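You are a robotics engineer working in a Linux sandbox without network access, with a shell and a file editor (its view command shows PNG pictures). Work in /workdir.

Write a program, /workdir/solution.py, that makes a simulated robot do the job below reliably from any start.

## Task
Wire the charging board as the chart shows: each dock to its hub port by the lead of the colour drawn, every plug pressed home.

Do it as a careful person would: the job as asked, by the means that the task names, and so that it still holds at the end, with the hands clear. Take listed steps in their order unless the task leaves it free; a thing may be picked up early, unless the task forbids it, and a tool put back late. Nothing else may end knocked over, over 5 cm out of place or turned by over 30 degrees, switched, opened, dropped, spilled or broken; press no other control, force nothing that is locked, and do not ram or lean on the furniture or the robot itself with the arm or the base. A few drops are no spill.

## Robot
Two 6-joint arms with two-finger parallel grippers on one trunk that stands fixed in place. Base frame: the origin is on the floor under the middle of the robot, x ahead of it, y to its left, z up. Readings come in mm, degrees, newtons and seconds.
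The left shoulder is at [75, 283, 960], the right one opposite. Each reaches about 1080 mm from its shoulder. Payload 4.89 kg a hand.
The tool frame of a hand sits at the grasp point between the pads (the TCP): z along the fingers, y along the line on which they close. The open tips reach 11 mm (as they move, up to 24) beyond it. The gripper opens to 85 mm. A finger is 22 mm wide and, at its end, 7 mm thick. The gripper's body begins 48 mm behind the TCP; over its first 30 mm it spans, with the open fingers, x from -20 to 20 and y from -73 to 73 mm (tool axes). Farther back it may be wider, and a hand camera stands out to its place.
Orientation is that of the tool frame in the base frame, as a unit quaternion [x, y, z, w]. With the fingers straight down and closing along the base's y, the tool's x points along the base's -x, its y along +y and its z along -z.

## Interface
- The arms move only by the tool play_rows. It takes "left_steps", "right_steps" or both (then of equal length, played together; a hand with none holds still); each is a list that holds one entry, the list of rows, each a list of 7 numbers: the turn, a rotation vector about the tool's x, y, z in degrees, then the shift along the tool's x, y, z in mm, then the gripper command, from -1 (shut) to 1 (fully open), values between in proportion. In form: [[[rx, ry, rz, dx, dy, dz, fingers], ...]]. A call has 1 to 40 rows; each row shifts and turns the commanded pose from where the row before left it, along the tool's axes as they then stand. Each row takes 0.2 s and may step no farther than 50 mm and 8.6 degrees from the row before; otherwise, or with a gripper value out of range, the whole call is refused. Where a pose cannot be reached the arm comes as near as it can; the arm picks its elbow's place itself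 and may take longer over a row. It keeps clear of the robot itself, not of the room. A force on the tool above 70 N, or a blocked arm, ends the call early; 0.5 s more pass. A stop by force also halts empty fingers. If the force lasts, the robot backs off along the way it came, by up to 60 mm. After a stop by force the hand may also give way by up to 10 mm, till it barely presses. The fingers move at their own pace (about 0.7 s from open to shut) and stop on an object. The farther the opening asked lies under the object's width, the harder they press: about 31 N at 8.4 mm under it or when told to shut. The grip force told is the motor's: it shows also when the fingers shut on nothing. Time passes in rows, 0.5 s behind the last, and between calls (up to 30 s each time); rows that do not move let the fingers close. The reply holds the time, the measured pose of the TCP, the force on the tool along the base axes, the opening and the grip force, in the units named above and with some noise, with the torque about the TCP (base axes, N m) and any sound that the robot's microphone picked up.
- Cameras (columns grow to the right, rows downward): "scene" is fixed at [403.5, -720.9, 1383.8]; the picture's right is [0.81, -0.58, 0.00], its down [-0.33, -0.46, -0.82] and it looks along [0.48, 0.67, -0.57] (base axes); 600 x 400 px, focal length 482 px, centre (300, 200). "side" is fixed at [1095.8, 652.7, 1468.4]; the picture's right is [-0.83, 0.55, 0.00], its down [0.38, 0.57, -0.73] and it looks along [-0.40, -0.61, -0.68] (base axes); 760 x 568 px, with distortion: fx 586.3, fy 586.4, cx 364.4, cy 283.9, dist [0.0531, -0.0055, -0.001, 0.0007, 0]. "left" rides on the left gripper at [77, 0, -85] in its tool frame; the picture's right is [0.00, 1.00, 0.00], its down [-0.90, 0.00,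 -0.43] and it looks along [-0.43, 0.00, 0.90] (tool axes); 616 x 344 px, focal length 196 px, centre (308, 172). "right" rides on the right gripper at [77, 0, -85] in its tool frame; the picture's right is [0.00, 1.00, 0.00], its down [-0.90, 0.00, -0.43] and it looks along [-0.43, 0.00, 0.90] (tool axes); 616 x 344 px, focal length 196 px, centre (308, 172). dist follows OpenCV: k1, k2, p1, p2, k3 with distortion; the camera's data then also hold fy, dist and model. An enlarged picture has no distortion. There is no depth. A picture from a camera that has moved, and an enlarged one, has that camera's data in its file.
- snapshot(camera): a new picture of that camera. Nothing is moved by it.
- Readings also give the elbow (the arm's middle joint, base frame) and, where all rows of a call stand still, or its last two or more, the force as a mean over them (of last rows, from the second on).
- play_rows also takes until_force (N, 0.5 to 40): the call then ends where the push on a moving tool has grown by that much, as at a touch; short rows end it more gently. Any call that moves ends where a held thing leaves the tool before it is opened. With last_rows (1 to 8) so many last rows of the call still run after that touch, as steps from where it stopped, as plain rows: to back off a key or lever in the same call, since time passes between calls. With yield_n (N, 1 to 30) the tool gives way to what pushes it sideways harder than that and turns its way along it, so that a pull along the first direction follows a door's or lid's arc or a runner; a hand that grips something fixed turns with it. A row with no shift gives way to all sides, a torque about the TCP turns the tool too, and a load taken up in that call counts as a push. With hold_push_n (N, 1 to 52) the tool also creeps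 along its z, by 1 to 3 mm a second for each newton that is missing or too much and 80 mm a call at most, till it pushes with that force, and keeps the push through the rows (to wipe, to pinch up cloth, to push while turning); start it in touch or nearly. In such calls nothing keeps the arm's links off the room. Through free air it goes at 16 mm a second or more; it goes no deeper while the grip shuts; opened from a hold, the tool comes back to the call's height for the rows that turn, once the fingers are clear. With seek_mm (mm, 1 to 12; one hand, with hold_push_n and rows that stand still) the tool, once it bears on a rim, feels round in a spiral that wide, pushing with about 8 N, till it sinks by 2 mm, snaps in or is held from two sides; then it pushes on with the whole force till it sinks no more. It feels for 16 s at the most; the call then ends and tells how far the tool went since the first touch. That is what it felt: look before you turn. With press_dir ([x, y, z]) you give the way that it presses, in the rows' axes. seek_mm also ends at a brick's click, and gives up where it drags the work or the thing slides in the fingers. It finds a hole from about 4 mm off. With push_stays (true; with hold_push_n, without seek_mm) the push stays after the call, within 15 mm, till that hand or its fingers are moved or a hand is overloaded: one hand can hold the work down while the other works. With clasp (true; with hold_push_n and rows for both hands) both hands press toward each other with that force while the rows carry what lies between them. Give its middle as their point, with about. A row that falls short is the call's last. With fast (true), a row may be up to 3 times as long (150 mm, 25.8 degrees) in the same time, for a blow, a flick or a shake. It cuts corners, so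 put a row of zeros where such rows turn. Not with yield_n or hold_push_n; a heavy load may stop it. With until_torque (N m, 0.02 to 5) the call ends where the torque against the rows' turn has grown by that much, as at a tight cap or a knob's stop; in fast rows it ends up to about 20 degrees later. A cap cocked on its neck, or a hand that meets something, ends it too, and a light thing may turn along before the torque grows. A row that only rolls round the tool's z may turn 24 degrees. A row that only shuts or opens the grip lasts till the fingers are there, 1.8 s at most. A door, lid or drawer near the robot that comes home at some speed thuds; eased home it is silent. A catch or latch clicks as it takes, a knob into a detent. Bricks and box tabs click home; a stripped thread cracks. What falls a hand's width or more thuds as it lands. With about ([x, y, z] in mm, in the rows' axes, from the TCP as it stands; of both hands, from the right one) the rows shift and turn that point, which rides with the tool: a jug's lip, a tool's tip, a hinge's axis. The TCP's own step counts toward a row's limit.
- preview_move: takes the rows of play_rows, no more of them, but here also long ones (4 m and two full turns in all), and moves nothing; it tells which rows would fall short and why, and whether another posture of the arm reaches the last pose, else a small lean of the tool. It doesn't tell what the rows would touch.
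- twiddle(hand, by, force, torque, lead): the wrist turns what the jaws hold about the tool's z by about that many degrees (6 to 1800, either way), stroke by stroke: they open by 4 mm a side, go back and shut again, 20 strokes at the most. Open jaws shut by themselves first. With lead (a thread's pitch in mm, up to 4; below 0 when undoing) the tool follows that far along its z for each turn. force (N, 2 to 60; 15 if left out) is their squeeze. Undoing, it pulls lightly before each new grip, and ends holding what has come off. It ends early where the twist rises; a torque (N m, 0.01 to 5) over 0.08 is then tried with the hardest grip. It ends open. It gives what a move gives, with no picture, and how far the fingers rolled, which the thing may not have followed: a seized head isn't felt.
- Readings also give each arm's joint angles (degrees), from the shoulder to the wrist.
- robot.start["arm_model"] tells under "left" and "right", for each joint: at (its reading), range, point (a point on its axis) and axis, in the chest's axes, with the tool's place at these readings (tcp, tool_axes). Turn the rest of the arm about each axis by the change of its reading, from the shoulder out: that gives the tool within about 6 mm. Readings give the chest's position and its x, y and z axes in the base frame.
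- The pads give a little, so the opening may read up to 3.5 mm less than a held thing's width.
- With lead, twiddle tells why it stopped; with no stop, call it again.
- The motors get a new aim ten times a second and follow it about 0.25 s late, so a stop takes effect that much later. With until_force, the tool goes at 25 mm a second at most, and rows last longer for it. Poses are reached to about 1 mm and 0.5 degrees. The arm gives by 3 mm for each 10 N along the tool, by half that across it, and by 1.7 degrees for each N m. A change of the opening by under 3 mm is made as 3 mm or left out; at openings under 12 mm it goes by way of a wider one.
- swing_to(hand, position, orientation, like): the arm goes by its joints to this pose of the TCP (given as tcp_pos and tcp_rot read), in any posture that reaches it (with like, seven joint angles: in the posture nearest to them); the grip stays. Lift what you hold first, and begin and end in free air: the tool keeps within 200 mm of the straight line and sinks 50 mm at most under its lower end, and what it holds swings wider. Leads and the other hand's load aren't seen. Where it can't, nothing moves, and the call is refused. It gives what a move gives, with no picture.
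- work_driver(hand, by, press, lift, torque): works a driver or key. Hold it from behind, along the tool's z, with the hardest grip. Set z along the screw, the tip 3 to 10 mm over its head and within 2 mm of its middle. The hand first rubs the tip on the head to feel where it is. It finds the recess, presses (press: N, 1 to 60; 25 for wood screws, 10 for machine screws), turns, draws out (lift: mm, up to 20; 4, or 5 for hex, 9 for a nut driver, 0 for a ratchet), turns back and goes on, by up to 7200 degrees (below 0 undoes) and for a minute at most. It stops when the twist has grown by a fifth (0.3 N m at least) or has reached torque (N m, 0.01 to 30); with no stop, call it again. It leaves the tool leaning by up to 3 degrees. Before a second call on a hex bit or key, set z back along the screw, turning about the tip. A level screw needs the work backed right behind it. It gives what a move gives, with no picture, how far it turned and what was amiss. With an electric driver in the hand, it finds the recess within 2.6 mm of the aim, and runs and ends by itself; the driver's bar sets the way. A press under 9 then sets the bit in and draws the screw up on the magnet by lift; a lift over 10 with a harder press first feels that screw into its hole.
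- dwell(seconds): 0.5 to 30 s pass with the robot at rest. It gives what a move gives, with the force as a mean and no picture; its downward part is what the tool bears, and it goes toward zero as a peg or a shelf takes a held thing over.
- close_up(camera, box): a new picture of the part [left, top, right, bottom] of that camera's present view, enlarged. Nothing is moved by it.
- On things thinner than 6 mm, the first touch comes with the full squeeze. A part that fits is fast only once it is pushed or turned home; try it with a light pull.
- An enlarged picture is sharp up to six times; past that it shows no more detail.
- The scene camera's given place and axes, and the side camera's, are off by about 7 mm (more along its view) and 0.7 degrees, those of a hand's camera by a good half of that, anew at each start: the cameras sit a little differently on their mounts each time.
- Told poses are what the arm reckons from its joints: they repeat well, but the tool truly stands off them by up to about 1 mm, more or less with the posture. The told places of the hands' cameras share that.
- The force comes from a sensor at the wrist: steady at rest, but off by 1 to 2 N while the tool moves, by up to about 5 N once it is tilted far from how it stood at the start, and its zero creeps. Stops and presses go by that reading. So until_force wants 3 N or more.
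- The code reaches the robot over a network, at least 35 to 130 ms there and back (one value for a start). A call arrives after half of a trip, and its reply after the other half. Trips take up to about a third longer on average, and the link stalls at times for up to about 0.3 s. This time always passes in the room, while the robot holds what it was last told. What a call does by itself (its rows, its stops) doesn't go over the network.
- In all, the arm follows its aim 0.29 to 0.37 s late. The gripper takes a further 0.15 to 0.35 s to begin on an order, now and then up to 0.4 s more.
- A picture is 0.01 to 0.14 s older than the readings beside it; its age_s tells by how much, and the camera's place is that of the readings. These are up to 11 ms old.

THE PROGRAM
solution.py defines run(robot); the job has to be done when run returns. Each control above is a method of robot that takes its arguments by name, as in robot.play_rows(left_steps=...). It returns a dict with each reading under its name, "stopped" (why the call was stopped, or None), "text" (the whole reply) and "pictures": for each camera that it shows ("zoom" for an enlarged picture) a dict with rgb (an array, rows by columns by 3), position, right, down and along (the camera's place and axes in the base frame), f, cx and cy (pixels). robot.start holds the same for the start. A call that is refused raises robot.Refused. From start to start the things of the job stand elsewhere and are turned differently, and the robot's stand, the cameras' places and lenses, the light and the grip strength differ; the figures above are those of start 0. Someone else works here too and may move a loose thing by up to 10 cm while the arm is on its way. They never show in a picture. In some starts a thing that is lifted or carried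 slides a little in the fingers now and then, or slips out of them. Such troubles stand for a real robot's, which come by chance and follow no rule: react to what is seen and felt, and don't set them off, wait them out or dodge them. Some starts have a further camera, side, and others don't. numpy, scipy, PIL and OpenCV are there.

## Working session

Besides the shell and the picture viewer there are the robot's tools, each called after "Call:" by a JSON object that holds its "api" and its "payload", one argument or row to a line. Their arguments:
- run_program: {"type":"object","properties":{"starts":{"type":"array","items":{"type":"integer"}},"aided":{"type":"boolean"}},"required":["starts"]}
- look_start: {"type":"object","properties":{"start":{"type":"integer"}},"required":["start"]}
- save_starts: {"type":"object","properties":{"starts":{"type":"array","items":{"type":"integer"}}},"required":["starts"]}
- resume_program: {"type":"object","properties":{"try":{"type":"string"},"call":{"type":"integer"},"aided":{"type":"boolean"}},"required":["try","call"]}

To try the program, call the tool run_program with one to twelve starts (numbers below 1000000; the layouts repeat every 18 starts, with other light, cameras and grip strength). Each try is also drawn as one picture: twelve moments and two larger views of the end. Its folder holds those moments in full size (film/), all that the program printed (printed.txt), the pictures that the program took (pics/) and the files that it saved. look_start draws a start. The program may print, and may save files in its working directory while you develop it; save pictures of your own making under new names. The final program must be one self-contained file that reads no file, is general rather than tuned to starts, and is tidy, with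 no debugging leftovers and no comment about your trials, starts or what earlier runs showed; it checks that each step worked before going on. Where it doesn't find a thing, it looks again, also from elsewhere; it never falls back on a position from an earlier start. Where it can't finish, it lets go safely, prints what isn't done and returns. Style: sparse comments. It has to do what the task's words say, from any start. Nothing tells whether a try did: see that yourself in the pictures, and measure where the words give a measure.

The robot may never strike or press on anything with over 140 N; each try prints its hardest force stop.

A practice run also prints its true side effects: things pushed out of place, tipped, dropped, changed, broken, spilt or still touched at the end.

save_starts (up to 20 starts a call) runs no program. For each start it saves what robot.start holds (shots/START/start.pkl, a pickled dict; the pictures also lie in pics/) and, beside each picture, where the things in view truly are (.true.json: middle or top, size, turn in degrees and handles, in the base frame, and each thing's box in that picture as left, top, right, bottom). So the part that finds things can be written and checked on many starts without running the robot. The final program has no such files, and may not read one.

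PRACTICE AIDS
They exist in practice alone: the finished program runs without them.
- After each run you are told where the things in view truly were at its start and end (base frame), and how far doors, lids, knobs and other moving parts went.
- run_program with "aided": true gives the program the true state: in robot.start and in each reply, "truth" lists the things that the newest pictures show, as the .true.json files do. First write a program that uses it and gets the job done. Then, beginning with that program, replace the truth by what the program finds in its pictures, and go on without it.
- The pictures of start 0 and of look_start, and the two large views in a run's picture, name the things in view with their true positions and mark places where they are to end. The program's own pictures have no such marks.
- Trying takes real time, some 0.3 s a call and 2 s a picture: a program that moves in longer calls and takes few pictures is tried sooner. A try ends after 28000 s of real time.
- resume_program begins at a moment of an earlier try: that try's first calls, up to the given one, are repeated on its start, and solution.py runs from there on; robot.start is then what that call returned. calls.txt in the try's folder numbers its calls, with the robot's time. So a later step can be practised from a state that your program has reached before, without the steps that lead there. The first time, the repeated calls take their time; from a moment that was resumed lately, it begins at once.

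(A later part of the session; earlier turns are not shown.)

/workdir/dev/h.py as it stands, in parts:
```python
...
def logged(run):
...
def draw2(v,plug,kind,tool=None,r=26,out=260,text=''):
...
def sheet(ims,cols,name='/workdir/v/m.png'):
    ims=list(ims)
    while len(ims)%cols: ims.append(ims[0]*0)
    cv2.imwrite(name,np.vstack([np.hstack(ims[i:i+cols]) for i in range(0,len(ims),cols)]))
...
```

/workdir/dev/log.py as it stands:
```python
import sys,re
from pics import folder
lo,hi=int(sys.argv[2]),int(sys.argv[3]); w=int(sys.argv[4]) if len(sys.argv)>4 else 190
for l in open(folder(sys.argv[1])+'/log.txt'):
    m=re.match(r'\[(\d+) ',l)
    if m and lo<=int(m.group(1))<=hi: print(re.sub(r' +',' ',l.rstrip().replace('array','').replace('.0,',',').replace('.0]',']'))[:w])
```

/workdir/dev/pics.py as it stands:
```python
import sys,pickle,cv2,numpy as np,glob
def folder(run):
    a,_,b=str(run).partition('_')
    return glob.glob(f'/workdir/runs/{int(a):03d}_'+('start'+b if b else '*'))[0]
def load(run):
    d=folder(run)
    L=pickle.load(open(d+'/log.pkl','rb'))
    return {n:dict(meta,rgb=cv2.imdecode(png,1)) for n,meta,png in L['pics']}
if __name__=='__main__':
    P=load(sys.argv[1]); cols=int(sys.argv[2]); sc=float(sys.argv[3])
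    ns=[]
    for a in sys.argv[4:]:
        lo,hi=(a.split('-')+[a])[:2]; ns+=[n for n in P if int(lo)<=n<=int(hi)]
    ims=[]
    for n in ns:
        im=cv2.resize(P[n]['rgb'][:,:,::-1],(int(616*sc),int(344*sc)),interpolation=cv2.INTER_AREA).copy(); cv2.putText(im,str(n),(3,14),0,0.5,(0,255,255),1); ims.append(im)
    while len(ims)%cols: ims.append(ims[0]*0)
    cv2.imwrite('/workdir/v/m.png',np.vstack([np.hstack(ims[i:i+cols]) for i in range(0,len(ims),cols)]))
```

View /workdir/v/m.png

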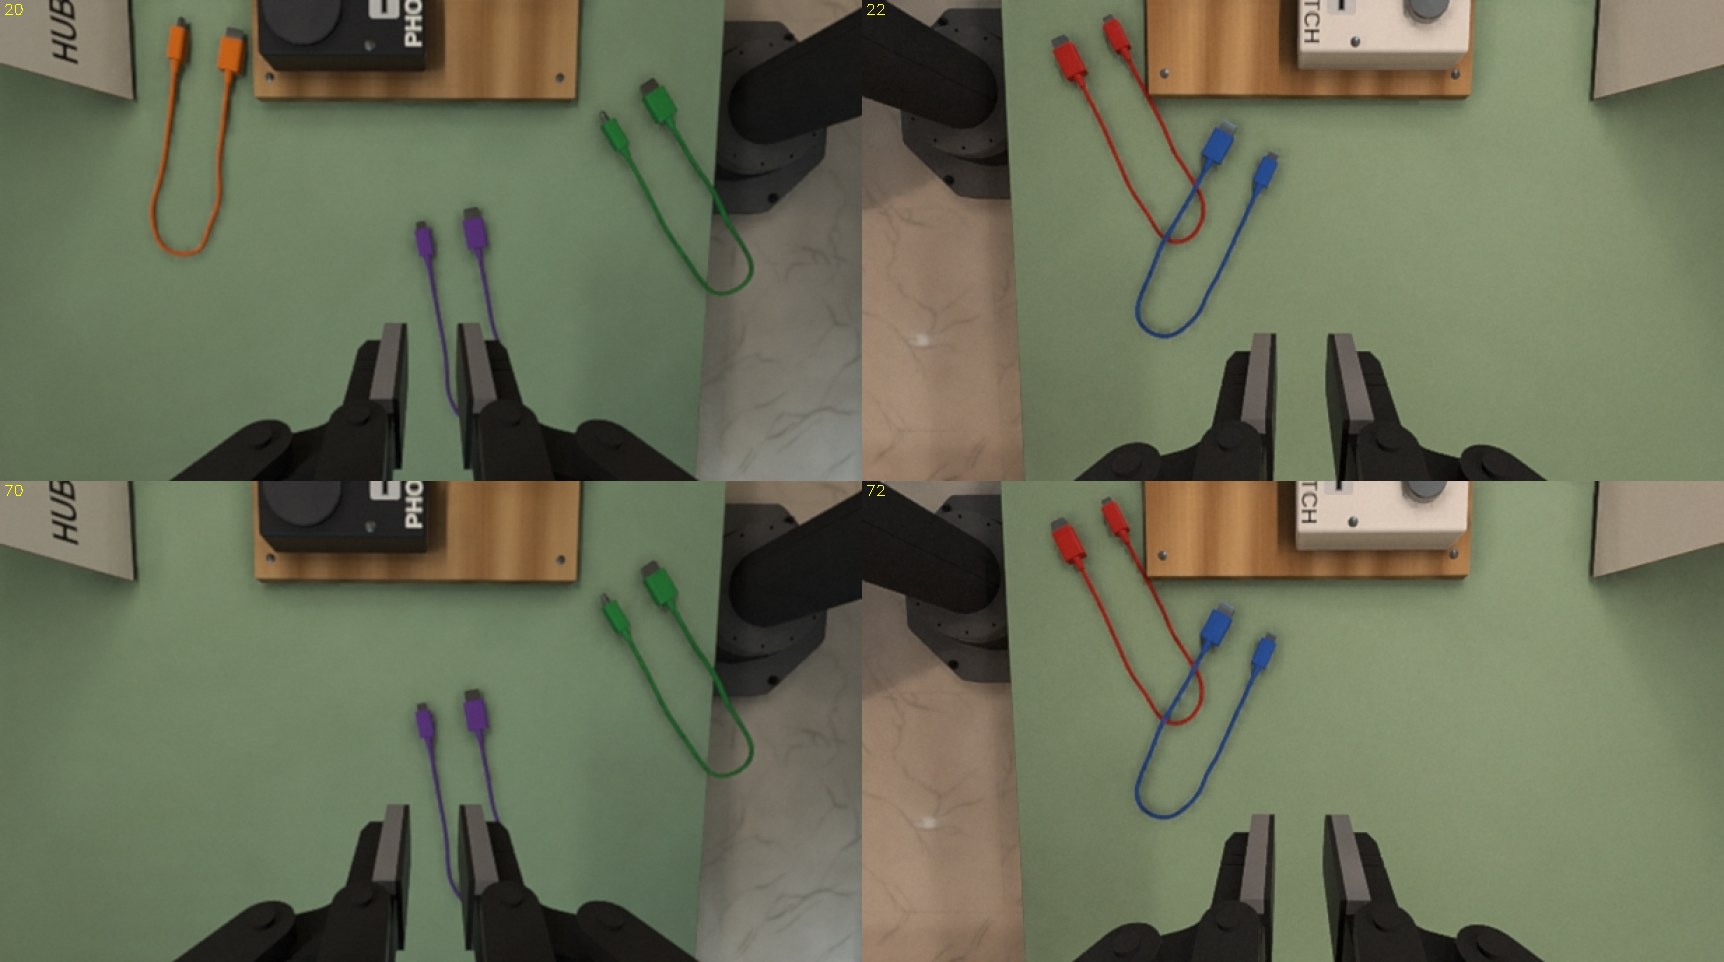

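```bash
cd /workdir && python dev/log.py 43_338 226 282 200; python dev/pics.py 43_338 4 0.75 228-270
```

```text
[226 525s] push 24 True nudge 0 tool [594.1 132.2 812.6] err [-0.5 -0.71 0. ] F [1.1, 0.7, 1.7] tip [ 0.49 -0.16 -8.83]
[230 533s] survey [('purple', ([573.69, 369.61, 743.33]), set(), False)]
[230 533s] == pick_up purple
[235 538s] find_plugs [(13, ([575.3 , 370.42, 753.21]), -177, ([-0.19, 0.97]), 0.8, 1.0), (13, ([591.73, 363.91, 748.28]), -117, ([-0.14, 0.99]), 0.84, 1.0)] []
[235 538s] pick dock cost 133.5 slant 110 open 13.9 width 8 roll 0.00 tool [43.09 30.89 0. ]
[237 541s] fit 1 purple 8 moved [ 0.09 0.17 0. 0.01 -0.01 -0.18] score 0.65 cov 0.84
[239 544s] push 4 True nudge [ 0.85 0.91 -0. ] tool [568.9 362.7 772.4] err [-0.2 -1.85 0. ] F [1.4, -0.3, 2.6]
[240 546s] shut 9.1
[241 546s] fit 1 purple 8 moved [-0.1 0.16 0. 0. -0.01 0.01] score 0.25 cov 0.55
[241 546s] left open 9.1 40.7 grip [ 1.8 0. 20.36] slant 110.0 over -3.6 fit 00
[243 553s] hoisted [118.7 338.79 375.46] [ 90.46 -34.72 0.15]
[243 553s] == take_hanging left purple
[248 569s] find_plugs [(17, ([639.72, -16.02, 977.64]), -107, ([-0.99, 0.13]), 0.57, 0.85)] []
[248 569s] options [(113, 17, 0, [-17, 37, -8]), (143, 17, 0.5, [-17, 36, -4]), (173, 17, 1, [-17, 35, 0])]
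[251 573s] fit 1 purple 17 moved [ 0.01 0.39 1.1 0.73 -0.03 -2.24] score 0.36 cov 0.75
[251 573s] !! setback the purple plug is not where it was
[251 573s] == take_hanging left purple
[256 588s] find_plugs [(17, ([643.55, -10.4 , 977.12]), -95, ([-0.99, -0.11]), 0.58, 0.7)] []
[256 588s] options [(110, 17, 0, [-5, 35, 6]), (140, 17, 0.5, [-5, 35, 3]), (170, 17, 1, [-5, 35, 0])]
[259 592s] fit 1 purple 17 moved [-0.01 -1.53 -1.14 0.29 -0.1 1.21] score 0.40 cov 0.80
[259 592s] !! setback the purple plug is not where it was
[259 592s] == take_hanging left purple
[264 608s] find_plugs [] []
[266 609s] find_plugs [(17, ([646. , -4.9 , 974.97]), -98, ([-0.97, -0.22]), 0.56, 0.6)] []
[266 609s] find_plugs [(17, ([647.5 , -10.53, 976.38]), -144, ([-1. , -0.09]), 0.59, 0.19)] []
[266 609s] options [(127, 17, 0, [126, 34, -5]), (157, 17, 0.5, [126, 35, -3]), (187, 17, 1, [126, 35, 0])]
[269 614s] fit 1 purple 17 moved [-0.04 -2.79 -3.14 0.27 0.12 -1.11] score 0.42 cov 0.79
[269 614s] !! setback the purple plug is not where it was
[269 614s] == lay_down left purple
[272 626s] push 4 True nudge 0 tool [672.1 399.1 784.8] err [-1.63 0.23 0. ] F [1.7, -0.2, -0.7] tip [-42.46 445.56 8.25]
[274 630s] == pick_up purple
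[279 635s] find_plugs [(13, ([699.83, 461.41, 744.18]), 100, ([ 0.03, -0.12]), 0.92, 0.83)] []
[279 635s] pick dock cost 63.9 slant 35 open 26.9 width 13 roll 0.00 tool [-177.85 -56.7 -0.24]
[279 635s] !! setback no free way for the arms
[279 635s] == pick_up purple
[282 644s] == pinch_cord purple
```

View /workdir/v/m.png

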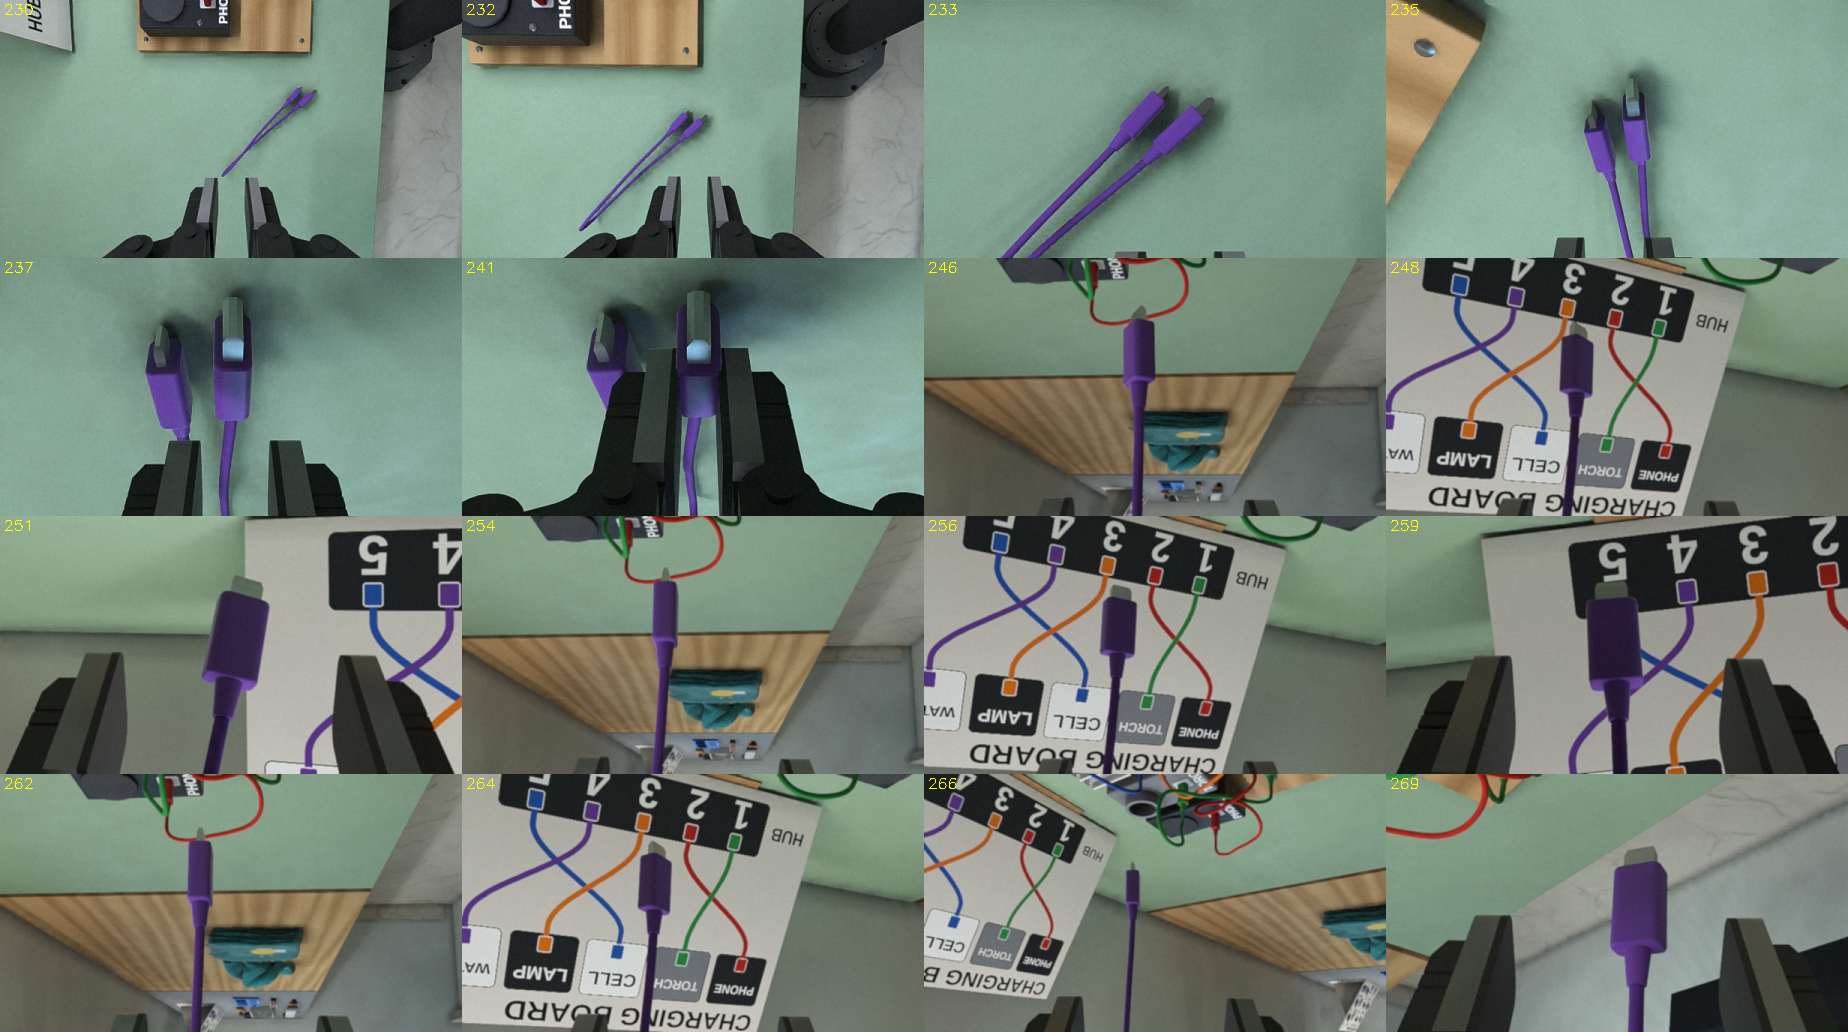

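```bash
cd /workdir && python dev/log.py 43_356 215 264 200 | grep -v "push\|socket"; echo; python dev/log.py 43_320 140 200 200;  python dev/log.py 43_320 290 416 200 | grep -v "push\|find_plugs \[\] "; python dev/pics.py 43_320 5 0.6 292-378
```

```text
[216 507s] survey [('purple', ([570.09, 365.68, 743.6 ]), set(), False)]
[216 507s] == pick_up purple
[221 512s] find_plugs [(13, ([589.29, 355.04, 749.11]), -123, ([-0.05, 1. ]), 0.74, 1.0), (13, ([571.95, 366.25, 752.31]), -37, ([0.02, 1. ]), 0.77, 1.0)] []
[221 512s] pick dock cost 87.7 slant 35 open 13.9 width 8 roll 0.00 tool [ 39.26 -56.05 0. ]
[223 516s] fit 1 purple 8 moved [-1.63 -0.26 -0.01 0. -0.02 -0.64] score 0.94 cov 1.00
[226 521s] shut 8.6
[227 521s] fit 1 purple 8 moved [-0.56 0.81 -0. -0. -0. -0.08] score 0.90 cov 1.00
[227 521s] left open 8.6 44.2 grip [-2.82 -0.81 24.34] slant 35.0 over -3.3 fit 11
[229 528s] hoisted [119.56 339.62 374.68] [ 90.07 -110.04 0.25]
[229 528s] == take_hanging left purple
[234 544s] find_plugs [] []
[236 546s] find_plugs [(17, ([636.33, 5.05, 983.87]), -84, ([-0.96, 0.27]), 0.56, 1.0)] []
[236 546s] find_plugs [(17, ([632.75, 8.4 , 983.4 ]), -165, ([-0.94, 0.32]), 0.57, 1.0)] []
[236 546s] options [(131, 17, 0.5, [105, 33, 9]), (161, 17, 1, [105, 35, 0])]
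[239 550s] fit 1 purple 17 moved [-0.01 0.42 -1.18 -0.6 0.1 1.04] score 0.27 cov 0.56
[239 550s] !! setback the purple plug is not where it was
[239 550s] == take_hanging left purple
[244 564s] find_plugs [] []
[246 566s] find_plugs [(17, ([636.57, 5.32, 983.59]), -84, ([-0.96, 0.29]), 0.56, 1.0)] []
[246 566s] find_plugs [(17, ([640.75, 12.75, 981.96]), -139, ([-0.99, -0.11]), 0.63, 0.67)] []
[246 566s] options [(130, 17, 0, [131, 34, -6]), (160, 17, 0.5, [131, 34, -3]), (190, 17, 1, [131, 35, 0])]
[249 571s] fit 1 purple 17 moved [-0.02 -1.36 -2.76 -0.9 0.1 1.3 ] score 0.48 cov 0.83
[251 574s] shut 15.5
[252 574s] fit 1 purple 17 moved [-0.02 0.13 -0.9 0. 0.13 -0.02] score 0.36 cov 0.83
[252 574s] right open 15.5 43.7 grip [ 3.54 -0.13 19.91] slant 35.1 over -4.4 fit 00
[252 574s] == let_hang right purple
[254 577s] == take_hanging left purple
[259 591s] find_plugs [(17, ([630.45, 7.91, 981.39]), -96, ([-1. , 0.03]), 0.59, 0.9)] []
[259 591s] options [(107, 17, 0, [-6, 35, -2]), (137, 17, 0.5, [-6, 35, -1]), (167, 17, 1, [-6, 35, 0])]
[262 595s] fit 1 purple 17 moved [-0.01 2.15 -1.33 -0.59 0.08 -0.08] score 0.41 cov 0.73
[262 595s] !! setback the purple plug is not where it was
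[262 595s] == lay_down left purple

[141 352s] find_plugs [(17, ([629.73, -8.02, 981.15]), -158, ([-1. , 0.04]), 0.78, 0.9)] []
[141 352s] options [(28, 17, 0, [112, 34, 2]), (58, 17, 0.5, [112, 35, 1]), (88, 17, 1, [112, 35, 0])]
[144 357s] fit 1 green 17 moved [ 0. -0.92 0.15 2.67 0.32 -0.89] score 0.90 cov 1.00
[146 361s] shut 18.0
[147 361s] fit 1 green 17 moved [ 0.01 0.86 0.27 0.01 0.03 -0.07] score 0.74 cov 0.99
[147 361s] right open 18.0 37.3 grip [ 3.46 -0.86 18.11] slant 35.1 over -2.8 fit 11
[147 361s] == plug_in left green
[148 375s] stance left cost 10 yaw -90 watch [-10. 50. -0.]
[150 393s] socket [101. 80. 0.] off [ 0.18 -0.21 0. ] score 0.99
[151 393s] socket [101. 80. 0.] off [-1.66 0.31 0. ] score 0.97
[151 393s] fit 2 green 11 moved [ 1.69 1.65 1.7 0.01 -3.36 -0.12] score 0.80 cov 0.98 [711.28 173.9 817.17] tilt 3.7 []
[151 393s] left open 11.2 36.7 grip [-2.61 -1.04 25.63] slant 38.6 over -4.8 fit 11
[154 397s] push 11 True nudge [ 0.21 -0.13 0. ] tool [715.6 188.3 817.5] err [-0.34 0.75 0. ] F [-1.8, -0.9, -2.3] tip [ 0.4 -0.21 -5.6 ]
[155 399s] ~ heard: snap
[155 399s] push 22 True nudge 0 tool [715.6 188.5 813.4] err [-0.34 0.95 0. ] F [-2.2, -1.5, -0.6] tip [ 0.27 -0.26 -9.58]
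[156 401s] push 24 True nudge 0 tool [715.5 188.6 813.4] err [-0.44 1.05 0. ] F [-2.6, -0.3, 0.2] tip [ 0.43 -0.27 -9.54]
[158 405s] == plug_in right green
[158 405s] stance right cost 17 yaw 0 watch [-68. 50. 0.]
[160 409s] socket [ 0. 84. 0.] off [-0.38 -0.21 0. ] score 0.91
[161 409s] socket [ 0. 84. 0.] off [-0.29 1.11 0. ] score 0.92
[161 409s] fit 2 green 17 moved [ 0.02 -1.21 -0.49 -0.17 14.43 0.42] score 0.72 cov 1.00 [616.12 174.62 818.35] tilt 14.3 []
[161 409s] right open 17.1 37.1 grip [ 3.07 0.36 18.41] slant 20.6 over -4.0 fit 11
[164 413s] push 11 True nudge [0.68 0.25 0. ] tool [612.7 174. 823.8] err [ 0.65 -0.37 0. ] F [0.7, -0.3, 0.5] tip [ 0.93 0.45 -0.63]
[164 413s] == seek right green
[165 423s] felt stopped in row 2 (right hand): it sank and bears again, or is held from two sides; the commanded pose is now the measured one
[165 423s] sought 3 tip [ 3.97 0.01 -2.44]
[166 425s] push 22 True nudge 0 tool [615.8 174.3 822. ] err [-0.1 0. 0. ] F [0.6, -0.6, 0.8] tip [ 3.87 0.01 -2.44]
[167 427s] push 24 True nudge 0 tool [615.7 174.3 822. ] err [-0.2 0. 0. ] F [0.9, -0.3, -0.2] tip [ 4. -0.07 -2.42]
[168 427s] fit 1 green 17 moved [-9.37 -0.59 0.57 -0.23 3.11 0.87] score 0.91 cov 1.00
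[168 427s] proud green [ 0. 84. 0.] [9.39 0.88]
[170 429s] socket [ 0. 84. 0.] off [-0.08 0.03 0. ] score 0.94
[171 429s] socket [ 0. 84. 0.] off [-0.26 1.09 0. ] score 0.96
[171 429s] fit 2 green 17 moved [ 0.5 -0.03 -0.26 -0. -3.31 -0.21] score 0.73 cov 1.00 [615.7 174.22 819.78] tilt 3.6 []
[171 429s] right open 17.1 36.9 grip [ 3. 0.39 18.97] slant 23.9 over -4.2 fit 11
[174 433s] push 11 True nudge [-0.22 -0.49 0. ] tool [610.4 173.6 823.8] err [0.27 0.39 0. ] F [1.6, 0.2, 0.2] tip [ 0.01 -0. -0.88]
[174 433s] == seek right green
[175 445s] felt stopped in row 2 (right hand): it sank and bears again, or is held from two sides; the commanded pose is now the measured one
[175 445s] sought 4 tip [ 2.45 -0.34 -2.62]
[176 446s] push 22 True nudge 0 tool [612.2 172.6 821.8] err [-0.3 0.2 0. ] F [1, 0.2, 0.7] tip [ 2.4 -0.22 -2.79]
[177 448s] push 24 True nudge 0 tool [612.2 172.6 821.7] err [-0.3 0.2 0. ] F [0.8, 0.6, 0.8] tip [ 2.48 -0.13 -2.88]
[178 448s] fit 1 green 17 moved [-7.92 0.5 -0.05 -0.02 -0.16 -1.7 ] score 0.92 cov 1.00
[178 448s] proud green [ 0. 84. 0.] [7.92 1.7 ]
[180 450s] socket [ 0. 84. 0.] off [-0.45 0.21 0. ] score 0.94
[181 450s] socket [ 0. 84. 0.] off [-0.16 0.98 0. ] score 0.96
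[181 450s] fit 2 green 17 moved [-0.35 0.07 0.04 -0. -0.15 -0.07] score 0.78 cov 1.00 [615.82 173.61 820.27] tilt 0.4 []
[181 450s] right open 17.1 36.8 grip [ 2.9 0.32 18.63] slant 24.1 over -3.8 fit 11
[184 454s] push 11 True nudge [0.1 0.03 0. ] tool [609.9 173.6 823.9] err [ 0.11 -0.48 0. ] F [0.9, -0.3, 0.6] tip [-0.34 -0.05 -0.39]
[184 454s] == seek right green
[185 462s] felt stopped in row 2 (right hand): it sank and bears again, or is held from two sides; the commanded pose is now the measured one
[185 462s] sought 5 tip [ 1.94 -0.41 -2.52]
[186 464s] push 22 True nudge 0 tool [611.6 172.7 821.7] err [-0.1 0.1 0. ] F [1.2, -0.1, 0.6] tip [ 1.93 -0.38 -2.51]
[187 466s] push 24 True nudge 0 tool [611.7 173.2 819.3] err [0. 0.6 0. ] F [2.3, 1.7, -3.8] tip [ 2.11 0.21 -4.9 ]
[188 468s] push 28 True nudge 0 tool [611.7 173.3 819.3] err [0. 0.7 0. ] F [1.2, 0.4, -0.6] tip [ 2.11 0.14 -4.9 ]
[189 468s] fit 1 green 17 moved [-5.8 0.03 -0.04 -0.06 -0.12 -0.24] score 0.96 cov 1.00
[189 468s] proud green [ 0. 84. 0.] [5.8 0.24]
[190 470s] !! setback the green plug needs a new grip
[190 470s] == unplug green
[190 470s] stance left cost 10 yaw -90 watch [-10. 50. -0.]
[192 474s] fit 1 green 10 moved [-0.57 -0.04 0.03 0.17 0.15 0.12] score 0.86 cov 1.00
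[192 474s] proud green [101. 80. 0.] [0.57 0.12]
[194 478s] shut 11.2
[195 478s] fit 1 green 10 moved [ 0.03 1.14 0.02 0. -0.09 -0.14] score 0.89 cov 1.00
[195 478s] left open 11.2 36.9 grip [ 1.71 -1.14 19.07] slant 34.5 over -2.7 fit 11
[196 479s] ~ heard: pop
[197 479s] fit 1 green 10 moved [-0.16 0.24 -0.05 0. -0.12 -0.03] score 0.95 cov 1.00
[197 479s] left open 11.2 37.3 grip [ 1.58 -1.38 18.97] slant 34.6 over -2.5 fit 11
[197 479s] == let_hang right green
[299 749s] == pinch_cord purple
[301 753s] pinch [657.51 434.78 741.51] tool [657.51 434.78 763.16] [36. -0. 0.]
[305 761s] shut 2.5
[305 761s] == lay_down left purple
[310 778s] == pick_up purple
[322 793s] find_plugs [(13, ([676.17, 324.58, 750.74]), -66, ([-0.4 , 0.91]), 0.73, 0.82)] []
[324 796s] find_plugs [(13, ([676.69, 323.45, 734.1 ]), -66, ([-0.5 , 0.86]), 0.68, 0.63)] []
[326 800s] find_plugs [(17, ([663.15, 323.48, 751.41]), -103, ([-0.3 , 0.95]), 0.76, 0.5)] []
[328 806s] find_plugs [(13, ([662.89, 321.92, 748.84]), 42, ([0.22, 0.96]), 0.75, 0.8), (13, ([676.14, 324.74, 751.26]), -75, ([-0.46, 0.89]), 0.86, 0.26)] []
[330 814s] find_plugs [(17, ([662.9 , 323.68, 751.99]), -79, ([-0.3 , 0.95]), 0.7, 0.8)] []
[330 814s] == pinch_cord purple
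[332 820s] pinch [671.24 389.9 741.51] tool [671.24 389.9 763.16] [96. -0. 0.]
[336 827s] shut 2.5
[336 827s] == lay_down left purple
[341 844s] == pick_up purple
[350 855s] == pinch_cord purple
[352 856s] pinch [649.67 426.1 741.51] tool [649.67 426.1 763.16] [108. -0. 0.]
[356 863s] shut 1.9
[356 863s] == lay_down left purple
[361 880s] == pick_up purple
[366 885s] find_plugs [(17, ([684.05, 466.73, 744.03]), -122, ([0.01, 0.03]), 0.86, 1.0)] []
[366 885s] pick hub cost 36.8 slant 35 open 28.9 width 17 roll 0.00 tool [-32.19 -55.51 0. ]
[368 890s] fit 1 purple 17 moved [ 0.5 -0.31 -0. -0.01 -0. -0.1 ] score 0.87 cov 1.00
[371 894s] shut 17.1
[372 894s] fit 1 purple 17 moved [-0.01 -0.48 -0. -0.01 0.01 0.06] score 0.73 cov 0.96
[372 894s] left open 17.1 37.6 grip [-4.75 0.48 25.78] slant 35.0 over -4.4 fit 11
[374 903s] hoisted [117.57 343.99 375.09] [ 90.18 -109.99 -0.03]
[374 903s] == take_hanging left purple
[387 928s] !! setback the loose purple plug is not in sight
[387 928s] == take_hanging left purple
[400 951s] !! setback the loose purple plug is not in sight
[400 951s] == take_hanging left purple
[413 974s] !! setback the loose purple plug is not in sight
[413 974s] == lay_down left purple
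```

View /workdir/v/m.png

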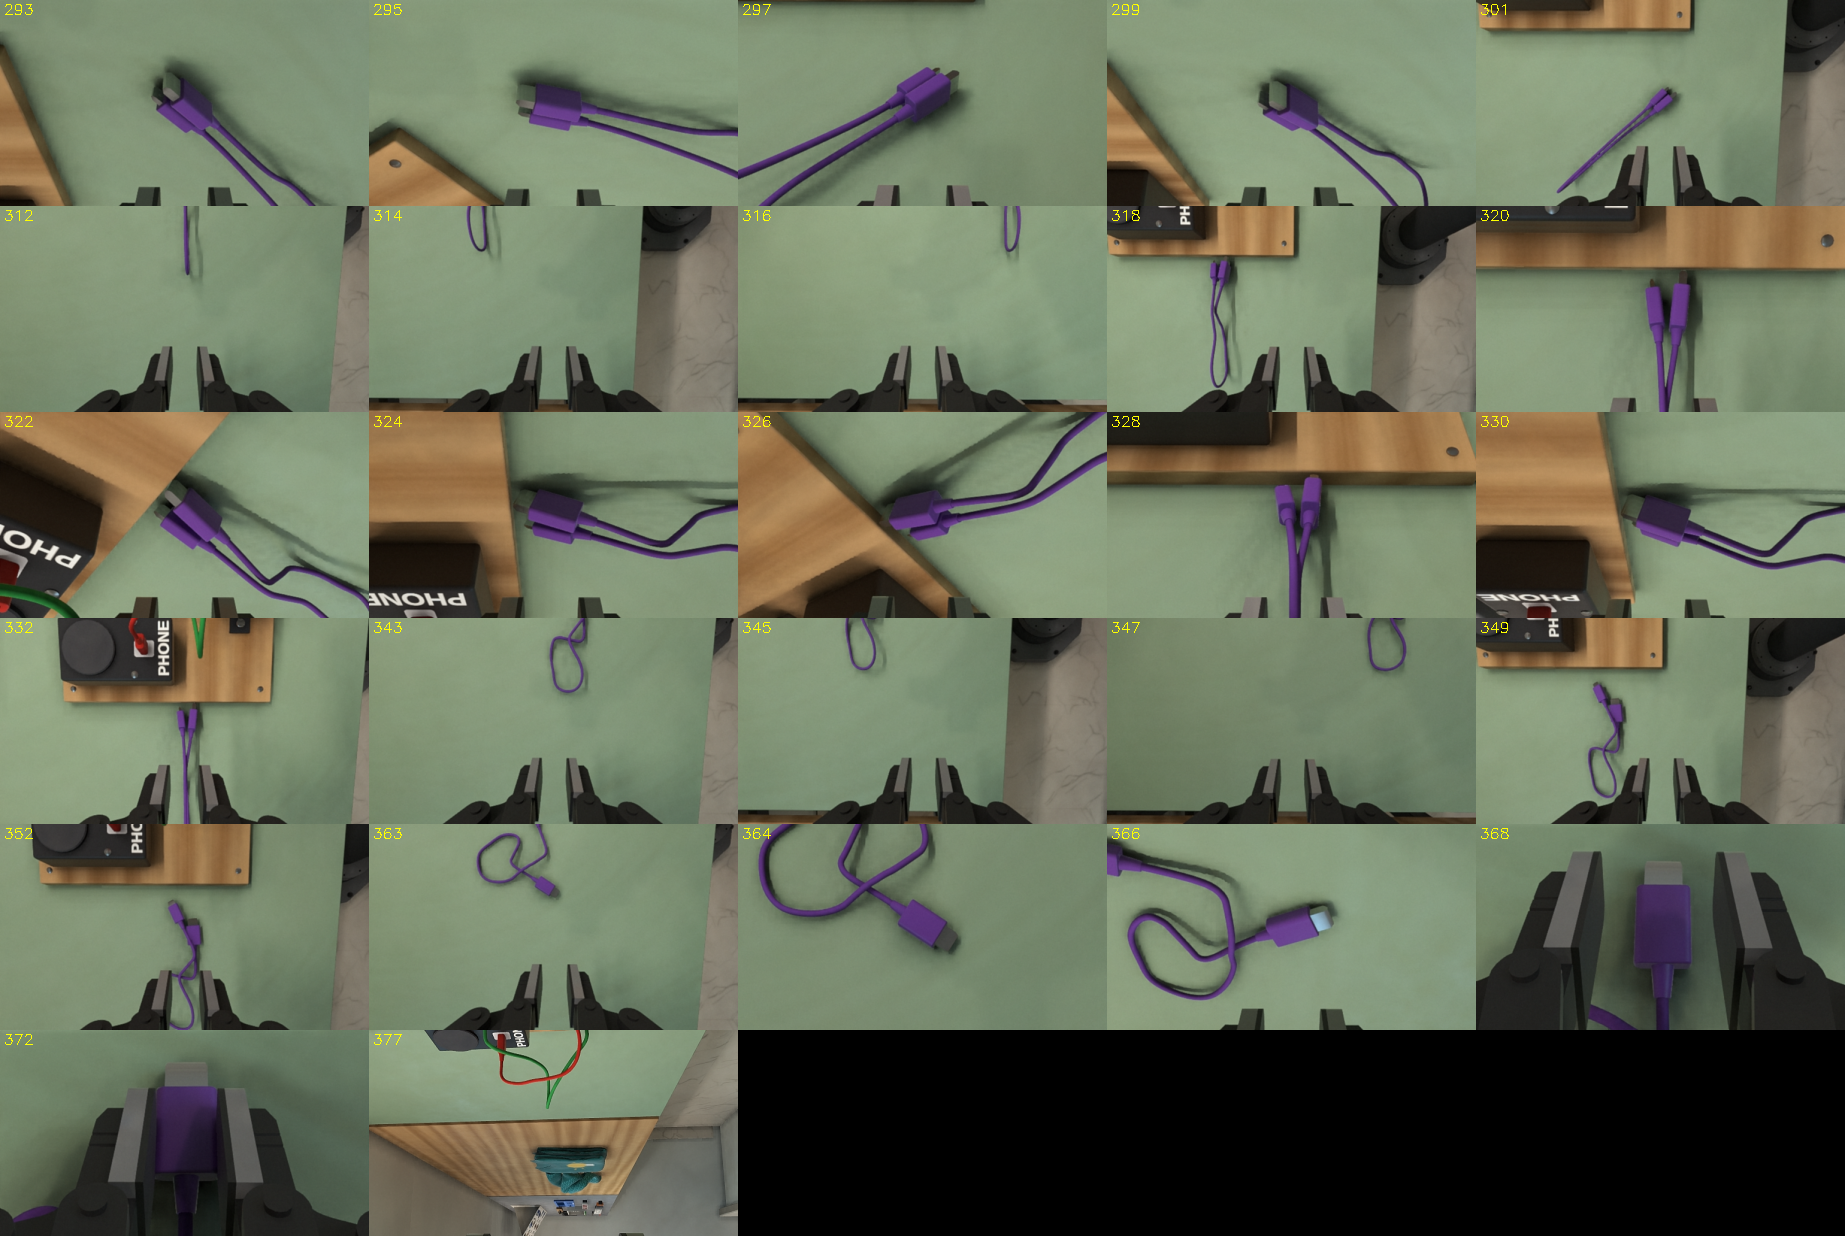

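```bash
cd /workdir && cat > dev/t66.py <<'EOF'
exec(open('/workdir/dev/h.py').read())
run=sys.argv[1]; lo,hi=int(sys.argv[2]),int(sys.argv[3])
ims=[]
for f in logged(run):
    if lo<=f['n']<=hi:
        for v in f['views']: ims.append(draw2(v,f['out'][0],f['kind'],f['tool'],r=30,out=360,text=f"{v.n} {f['out'][1]:.2f}"))
sheet(ims,5)
EOF
python dev/pics.py 43_320 3 0.8 377-387 && cp v/m.png v/m2.png && python dev/t66.py 43_320 144 189
```

```text
(no output)
```

View /workdir/v/m.png

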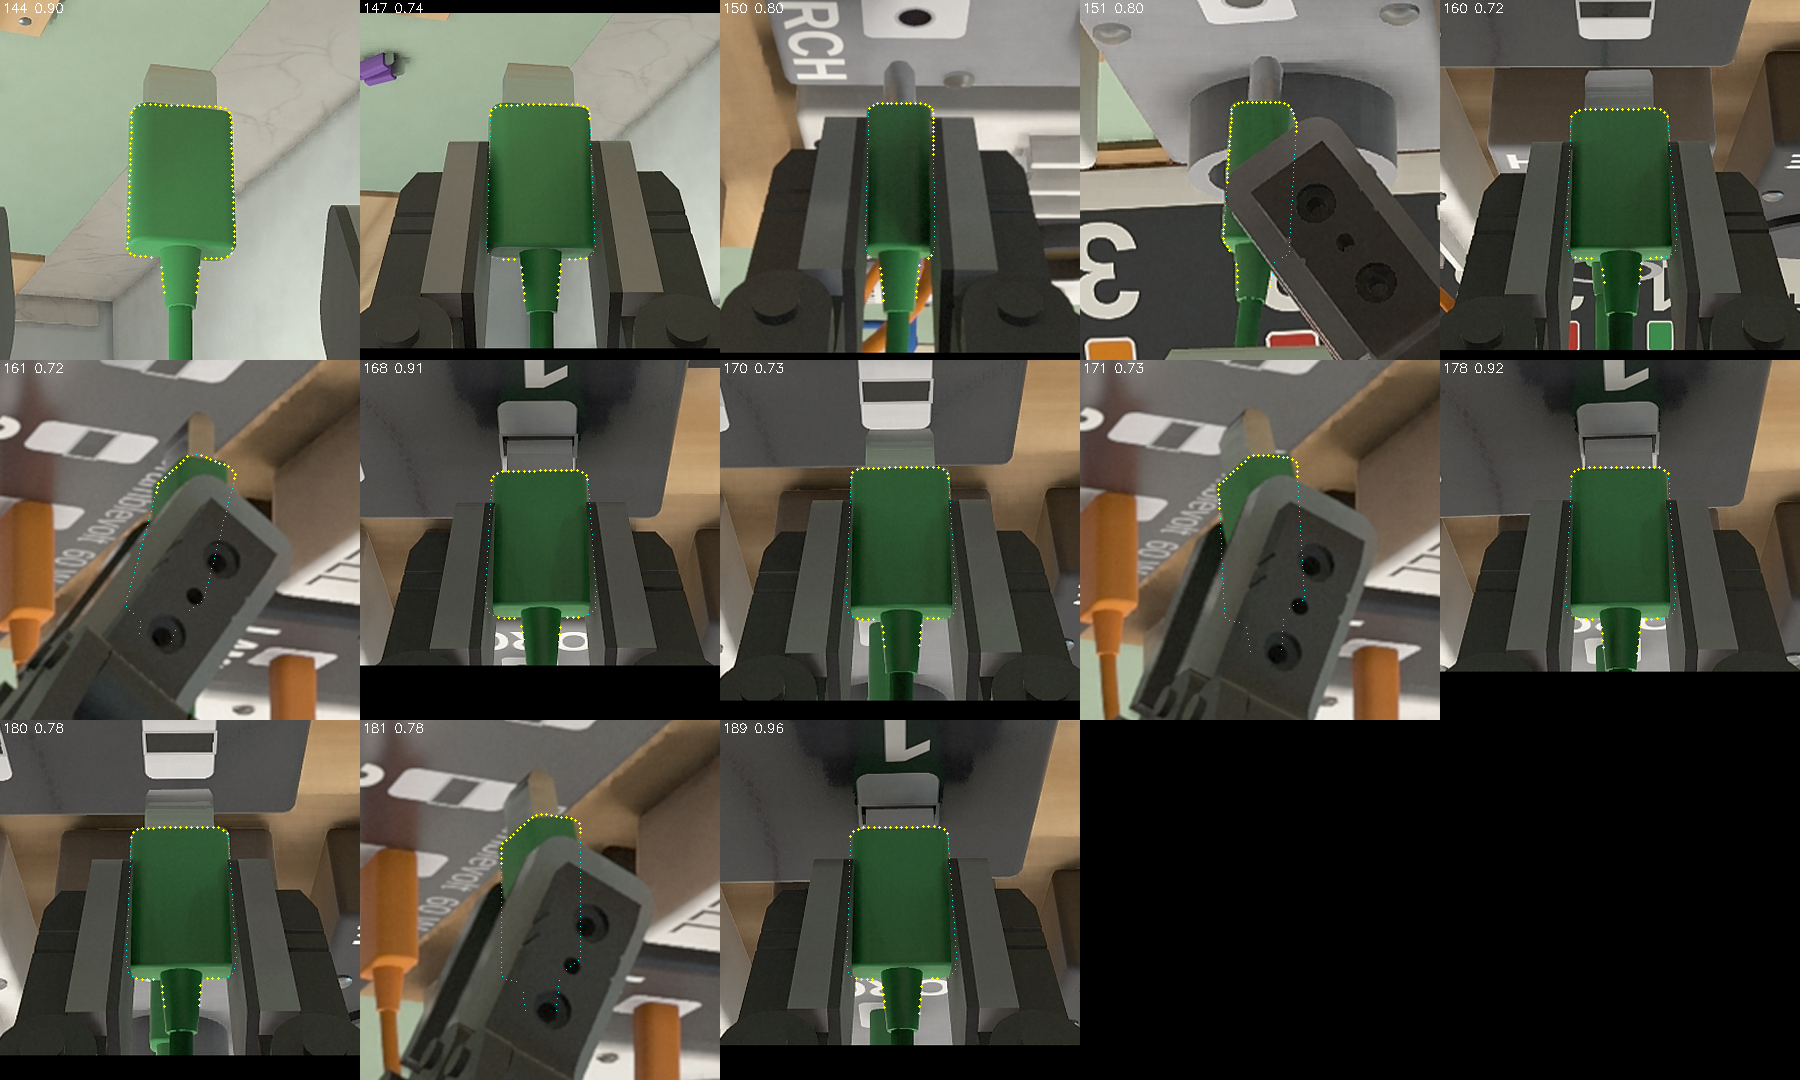

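View /workdir/v/m2.png

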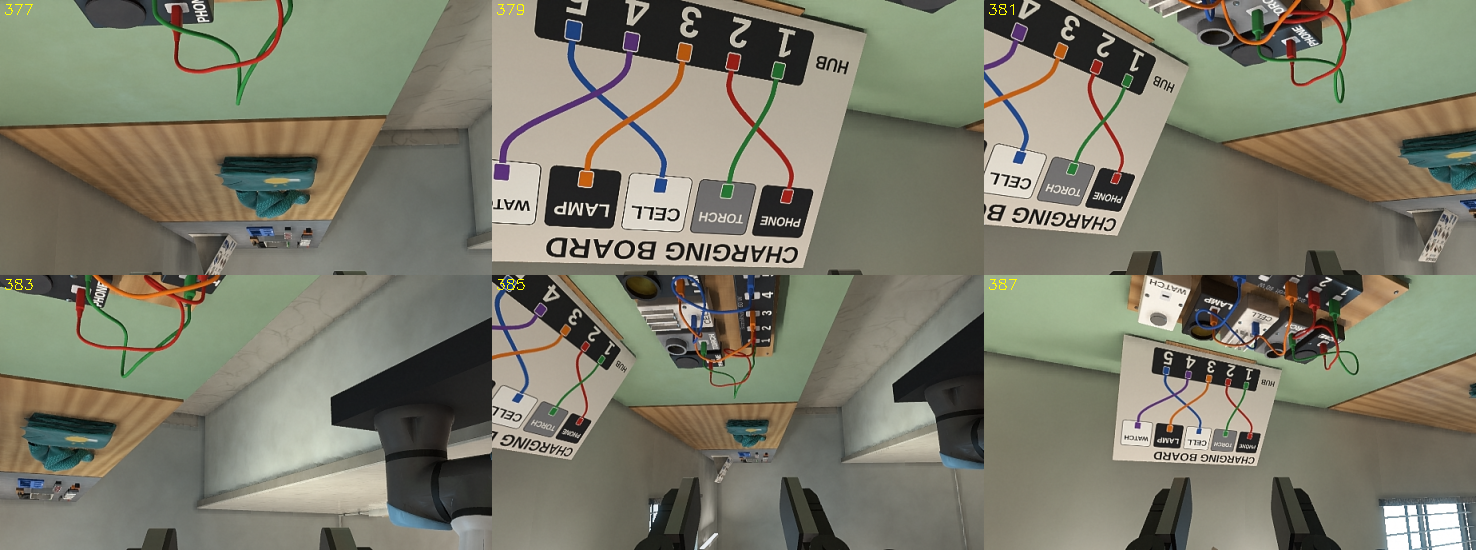

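```bash
cd /workdir && python dev/log.py 43_332 186 200 200; python dev/log.py 43_350 186 200 200; grep -h "proud red \[101" runs/043*/log.txt;  python dev/t66.py 43_332 186 200
```

```text
[189 467s] find_plugs [(13, ([688.3 , 9.97, 984.28]), -171, ([-1. , -0.04]), 0.93, 0.93)] []
[189 467s] options [(19, 8, 0, [9, 37, 2]), (49, 8, 0.5, [9, 36, 1]), (50, 13, 0, [-81, 33, 2]), (79, 8, 1, [9, 35, -0])]
[192 471s] fit 1 red 8 moved [-0. 0.53 -0.59 0.25 0.09 0.02] score 0.97 cov 1.00
[194 474s] shut 8.3
[195 474s] fit 1 red 8 moved [ 0.01 -0.84 0.29 0.01 0.04 -0.03] score 0.84 cov 1.00
[195 474s] left open 8.3 28.1 grip [ 2.45 0.84 18.94] slant 35.3 over -1.9 fit 11
[195 474s] == plug_in left red
[196 489s] stance left cost 10 yaw -90 watch [-10. 50. -0.]
[198 509s] socket [101. 160. 0.] off [ 0.44 -0.54 0. ] score 0.63
[199 509s] socket [101. 160. 0.] off [-1.11 0.6 0. ] score 0.92
[199 509s] fit 2 red 8 moved [ 0.35 0.77 0.36 0. -2.2 -0.05] score 0.32 cov 1.00 [762.23 203.2 816.47] tilt 2.3 []
[199 509s] left open 8.3 28.0 grip [ 2.45 0.84 18.94] slant 35.3 over -1.9 fit 00
[199 509s] fit 1 red 8 moved [ 0.26 0.72 0.28 -0. -0.06 -0.01] score 0.90 cov 1.00
[199 509s] left open 8.3 28.0 grip [ 2.82 0.12 18.99] slant 35.4 over -2.2 fit 11
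[188 450s] find_plugs [(13, ([692.06, 10.25, 983.7 ]), -167, ([-1. , -0.04]), 0.97, 1.0)] []
[188 450s] options [(19, 8, 0, [13, 37, 3]), (49, 8, 0.5, [13, 36, 1]), (50, 13, 0, [-77, 32, 2]), (79, 8, 1, [13, 35, 0])]
[191 455s] fit 1 red 8 moved [-0. 0.09 -0.58 1.39 0.02 0.27] score 0.94 cov 1.00
[193 458s] shut 8.4
[194 458s] fit 1 red 8 moved [-0.01 0.74 -0.5 -0.01 0.01 0.09] score 0.95 cov 1.00
[194 458s] left open 8.4 27.9 grip [ 4.59 -0.74 18.46] slant 35.5 over -2.8 fit 11
[194 458s] == plug_in left red
[195 473s] stance left cost 10 yaw -90 watch [-10. 50. -0.]
[197 493s] socket [101. 160. 0.] off [0.24 0.76 0. ] score 0.56
[198 493s] socket [101. 160. 0.] off [-0.48 0.47 0. ] score 0.82
[198 493s] fit 2 red 8 moved [-0.1 -0.83 -0.03 0. 4.82 0.07] score 0.78 cov 1.00 [767.77 200.51 818.95] tilt 4.4 []
[198 493s] left open 8.4 27.7 grip [ 4.51 0.09 18.39] slant 30.7 over -2.9 fit 11
[269 663s]   proud red [101. 160.   0.] [-0.57  0.23]
[266 626s]   proud red [101. 160.   0.] [0.03 0.29]
[281 660s]   proud red [101. 160.   0.] [0.47 0.36]
[277 658s]   proud red [101. 160.   0.] [0.14 0.  ]
[267 643s]   proud red [101. 160.   0.] [-0.23  0.06]
[469 1119s]   proud red [101. 160.   0.] [1.02 1.99]
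[353 816s]   proud red [101. 160.   0.] [-0.18  0.41]
[265 653s]   proud red [101. 160.   0.] [0.98 0.04]
[264 639s]   proud red [101. 160.   0.] [-0.13  0.02]
[355 807s]   proud red [101. 160.   0.] [-0.21  0.05]
[266 646s]   proud red [101. 160.   0.] [-0.05  2.11]
[316 726s]   proud red [101. 160.   0.] [-0.52  0.1 ]
```

View /workdir/v/m.png

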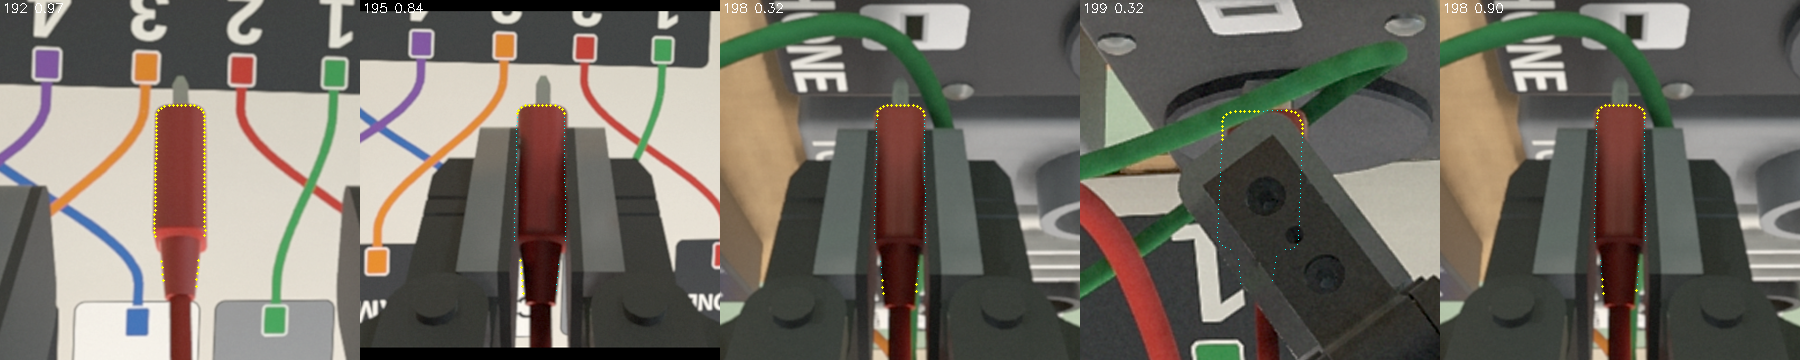

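```bash
cd /workdir && python dev/log.py 43_332 200 210 200; python dev/log.py 43_350 199 209 200; python dev/pics.py 43_332 3 1.0 207-208 265-265 274-274
```

```text
[202 514s] push 11 True nudge [-0.06 0.08 0. ] tool [764.7 208.4 815.8] err [-0.9 1.4 0. ] F [3.4, -0.4, -1] tip [ 0.58 -1.11 -3.14]
[203 516s] ~ heard: snap
[203 516s] push 22 True nudge 0 tool [764.7 208.6 812.7] err [-0.9 1.6 0. ] F [2.2, -1.7, 2] tip [ 0.79 -1.13 -6.18]
[204 518s] push 24 True nudge 0 tool [764.7 208.6 812.6] err [-0.9 1.6 0. ] F [1.8, -1.7, 3.6] tip [ 0.74 -1.07 -6.3 ]
[206 521s] == plug_in right red
[206 521s] stance right cost 65 yaw 0 watch [-68. 50. 0.]
[208 525s] socket [ 0. 42. 0.] off [-0.01 0.05 0. ] score 0.95
[209 525s] socket [ 0. 42. 0.] off [0.4 0.34 0. ] score 0.90
[209 525s] fit 2 red 17 moved [-0.22 0.39 -0.83 0.02 0.49 -0.14] score 0.90 cov 1.00 [665.69 81.07 819.98] tilt 0.8 []
[209 525s] right open 16.9 27.7 grip [-5.54 -0.21 26.04] slant 34.6 over -4.3 fit 11
[201 497s] push 11 True nudge [-0.01 0.12 -0. ] tool [764.9 204.2 818.9] err [2.09 0.68 0. ] F [-0.7, 0.1, 0.5] tip [ 0.47 -0.53 -1.83]
[201 497s] == seek left red
[202 509s] felt stopped in row 2 (left hand): it sank and bears again, or is held from two sides; the commanded pose is now the measured one
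[202 509s] sought 3 tip [ 0.46 -1.06 -4.27]
[203 511s] ~ heard: snap
[203 511s] push 22 True nudge 0 tool [764.1 203.8 813.6] err [-0.1 0.6 0. ] F [-1.5, 0, 2.2] tip [ 0.57 -0.87 -7.11]
[204 513s] push 24 True nudge 0 tool [764.1 203.8 813.6] err [-0.1 0.6 0. ] F [-1.9, 0.4, 3.2] tip [ 0.53 -0.82 -7.12]
[206 517s] == plug_in right red
[206 517s] stance right cost 63 yaw 0 watch [-68. 50. 0.]
[208 520s] socket [ 0. 42. 0.] off [ 0.71 -0.04 0. ] score 0.94
[209 520s] socket [ 0. 42. 0.] off [-0.64 3.36 0. ] score 0.88
[209 520s] fit 2 red 17 moved [-0.26 -0.05 -0.2 -0. 1.1 0.06] score 0.91 cov 1.00 [663.74 81.89 818.36] tilt 1.2 []
[209 520s] right open 17.2 26.9 grip [-4.68 -0.18 24.94] slant 33.9 over -4.0 fit 11
```

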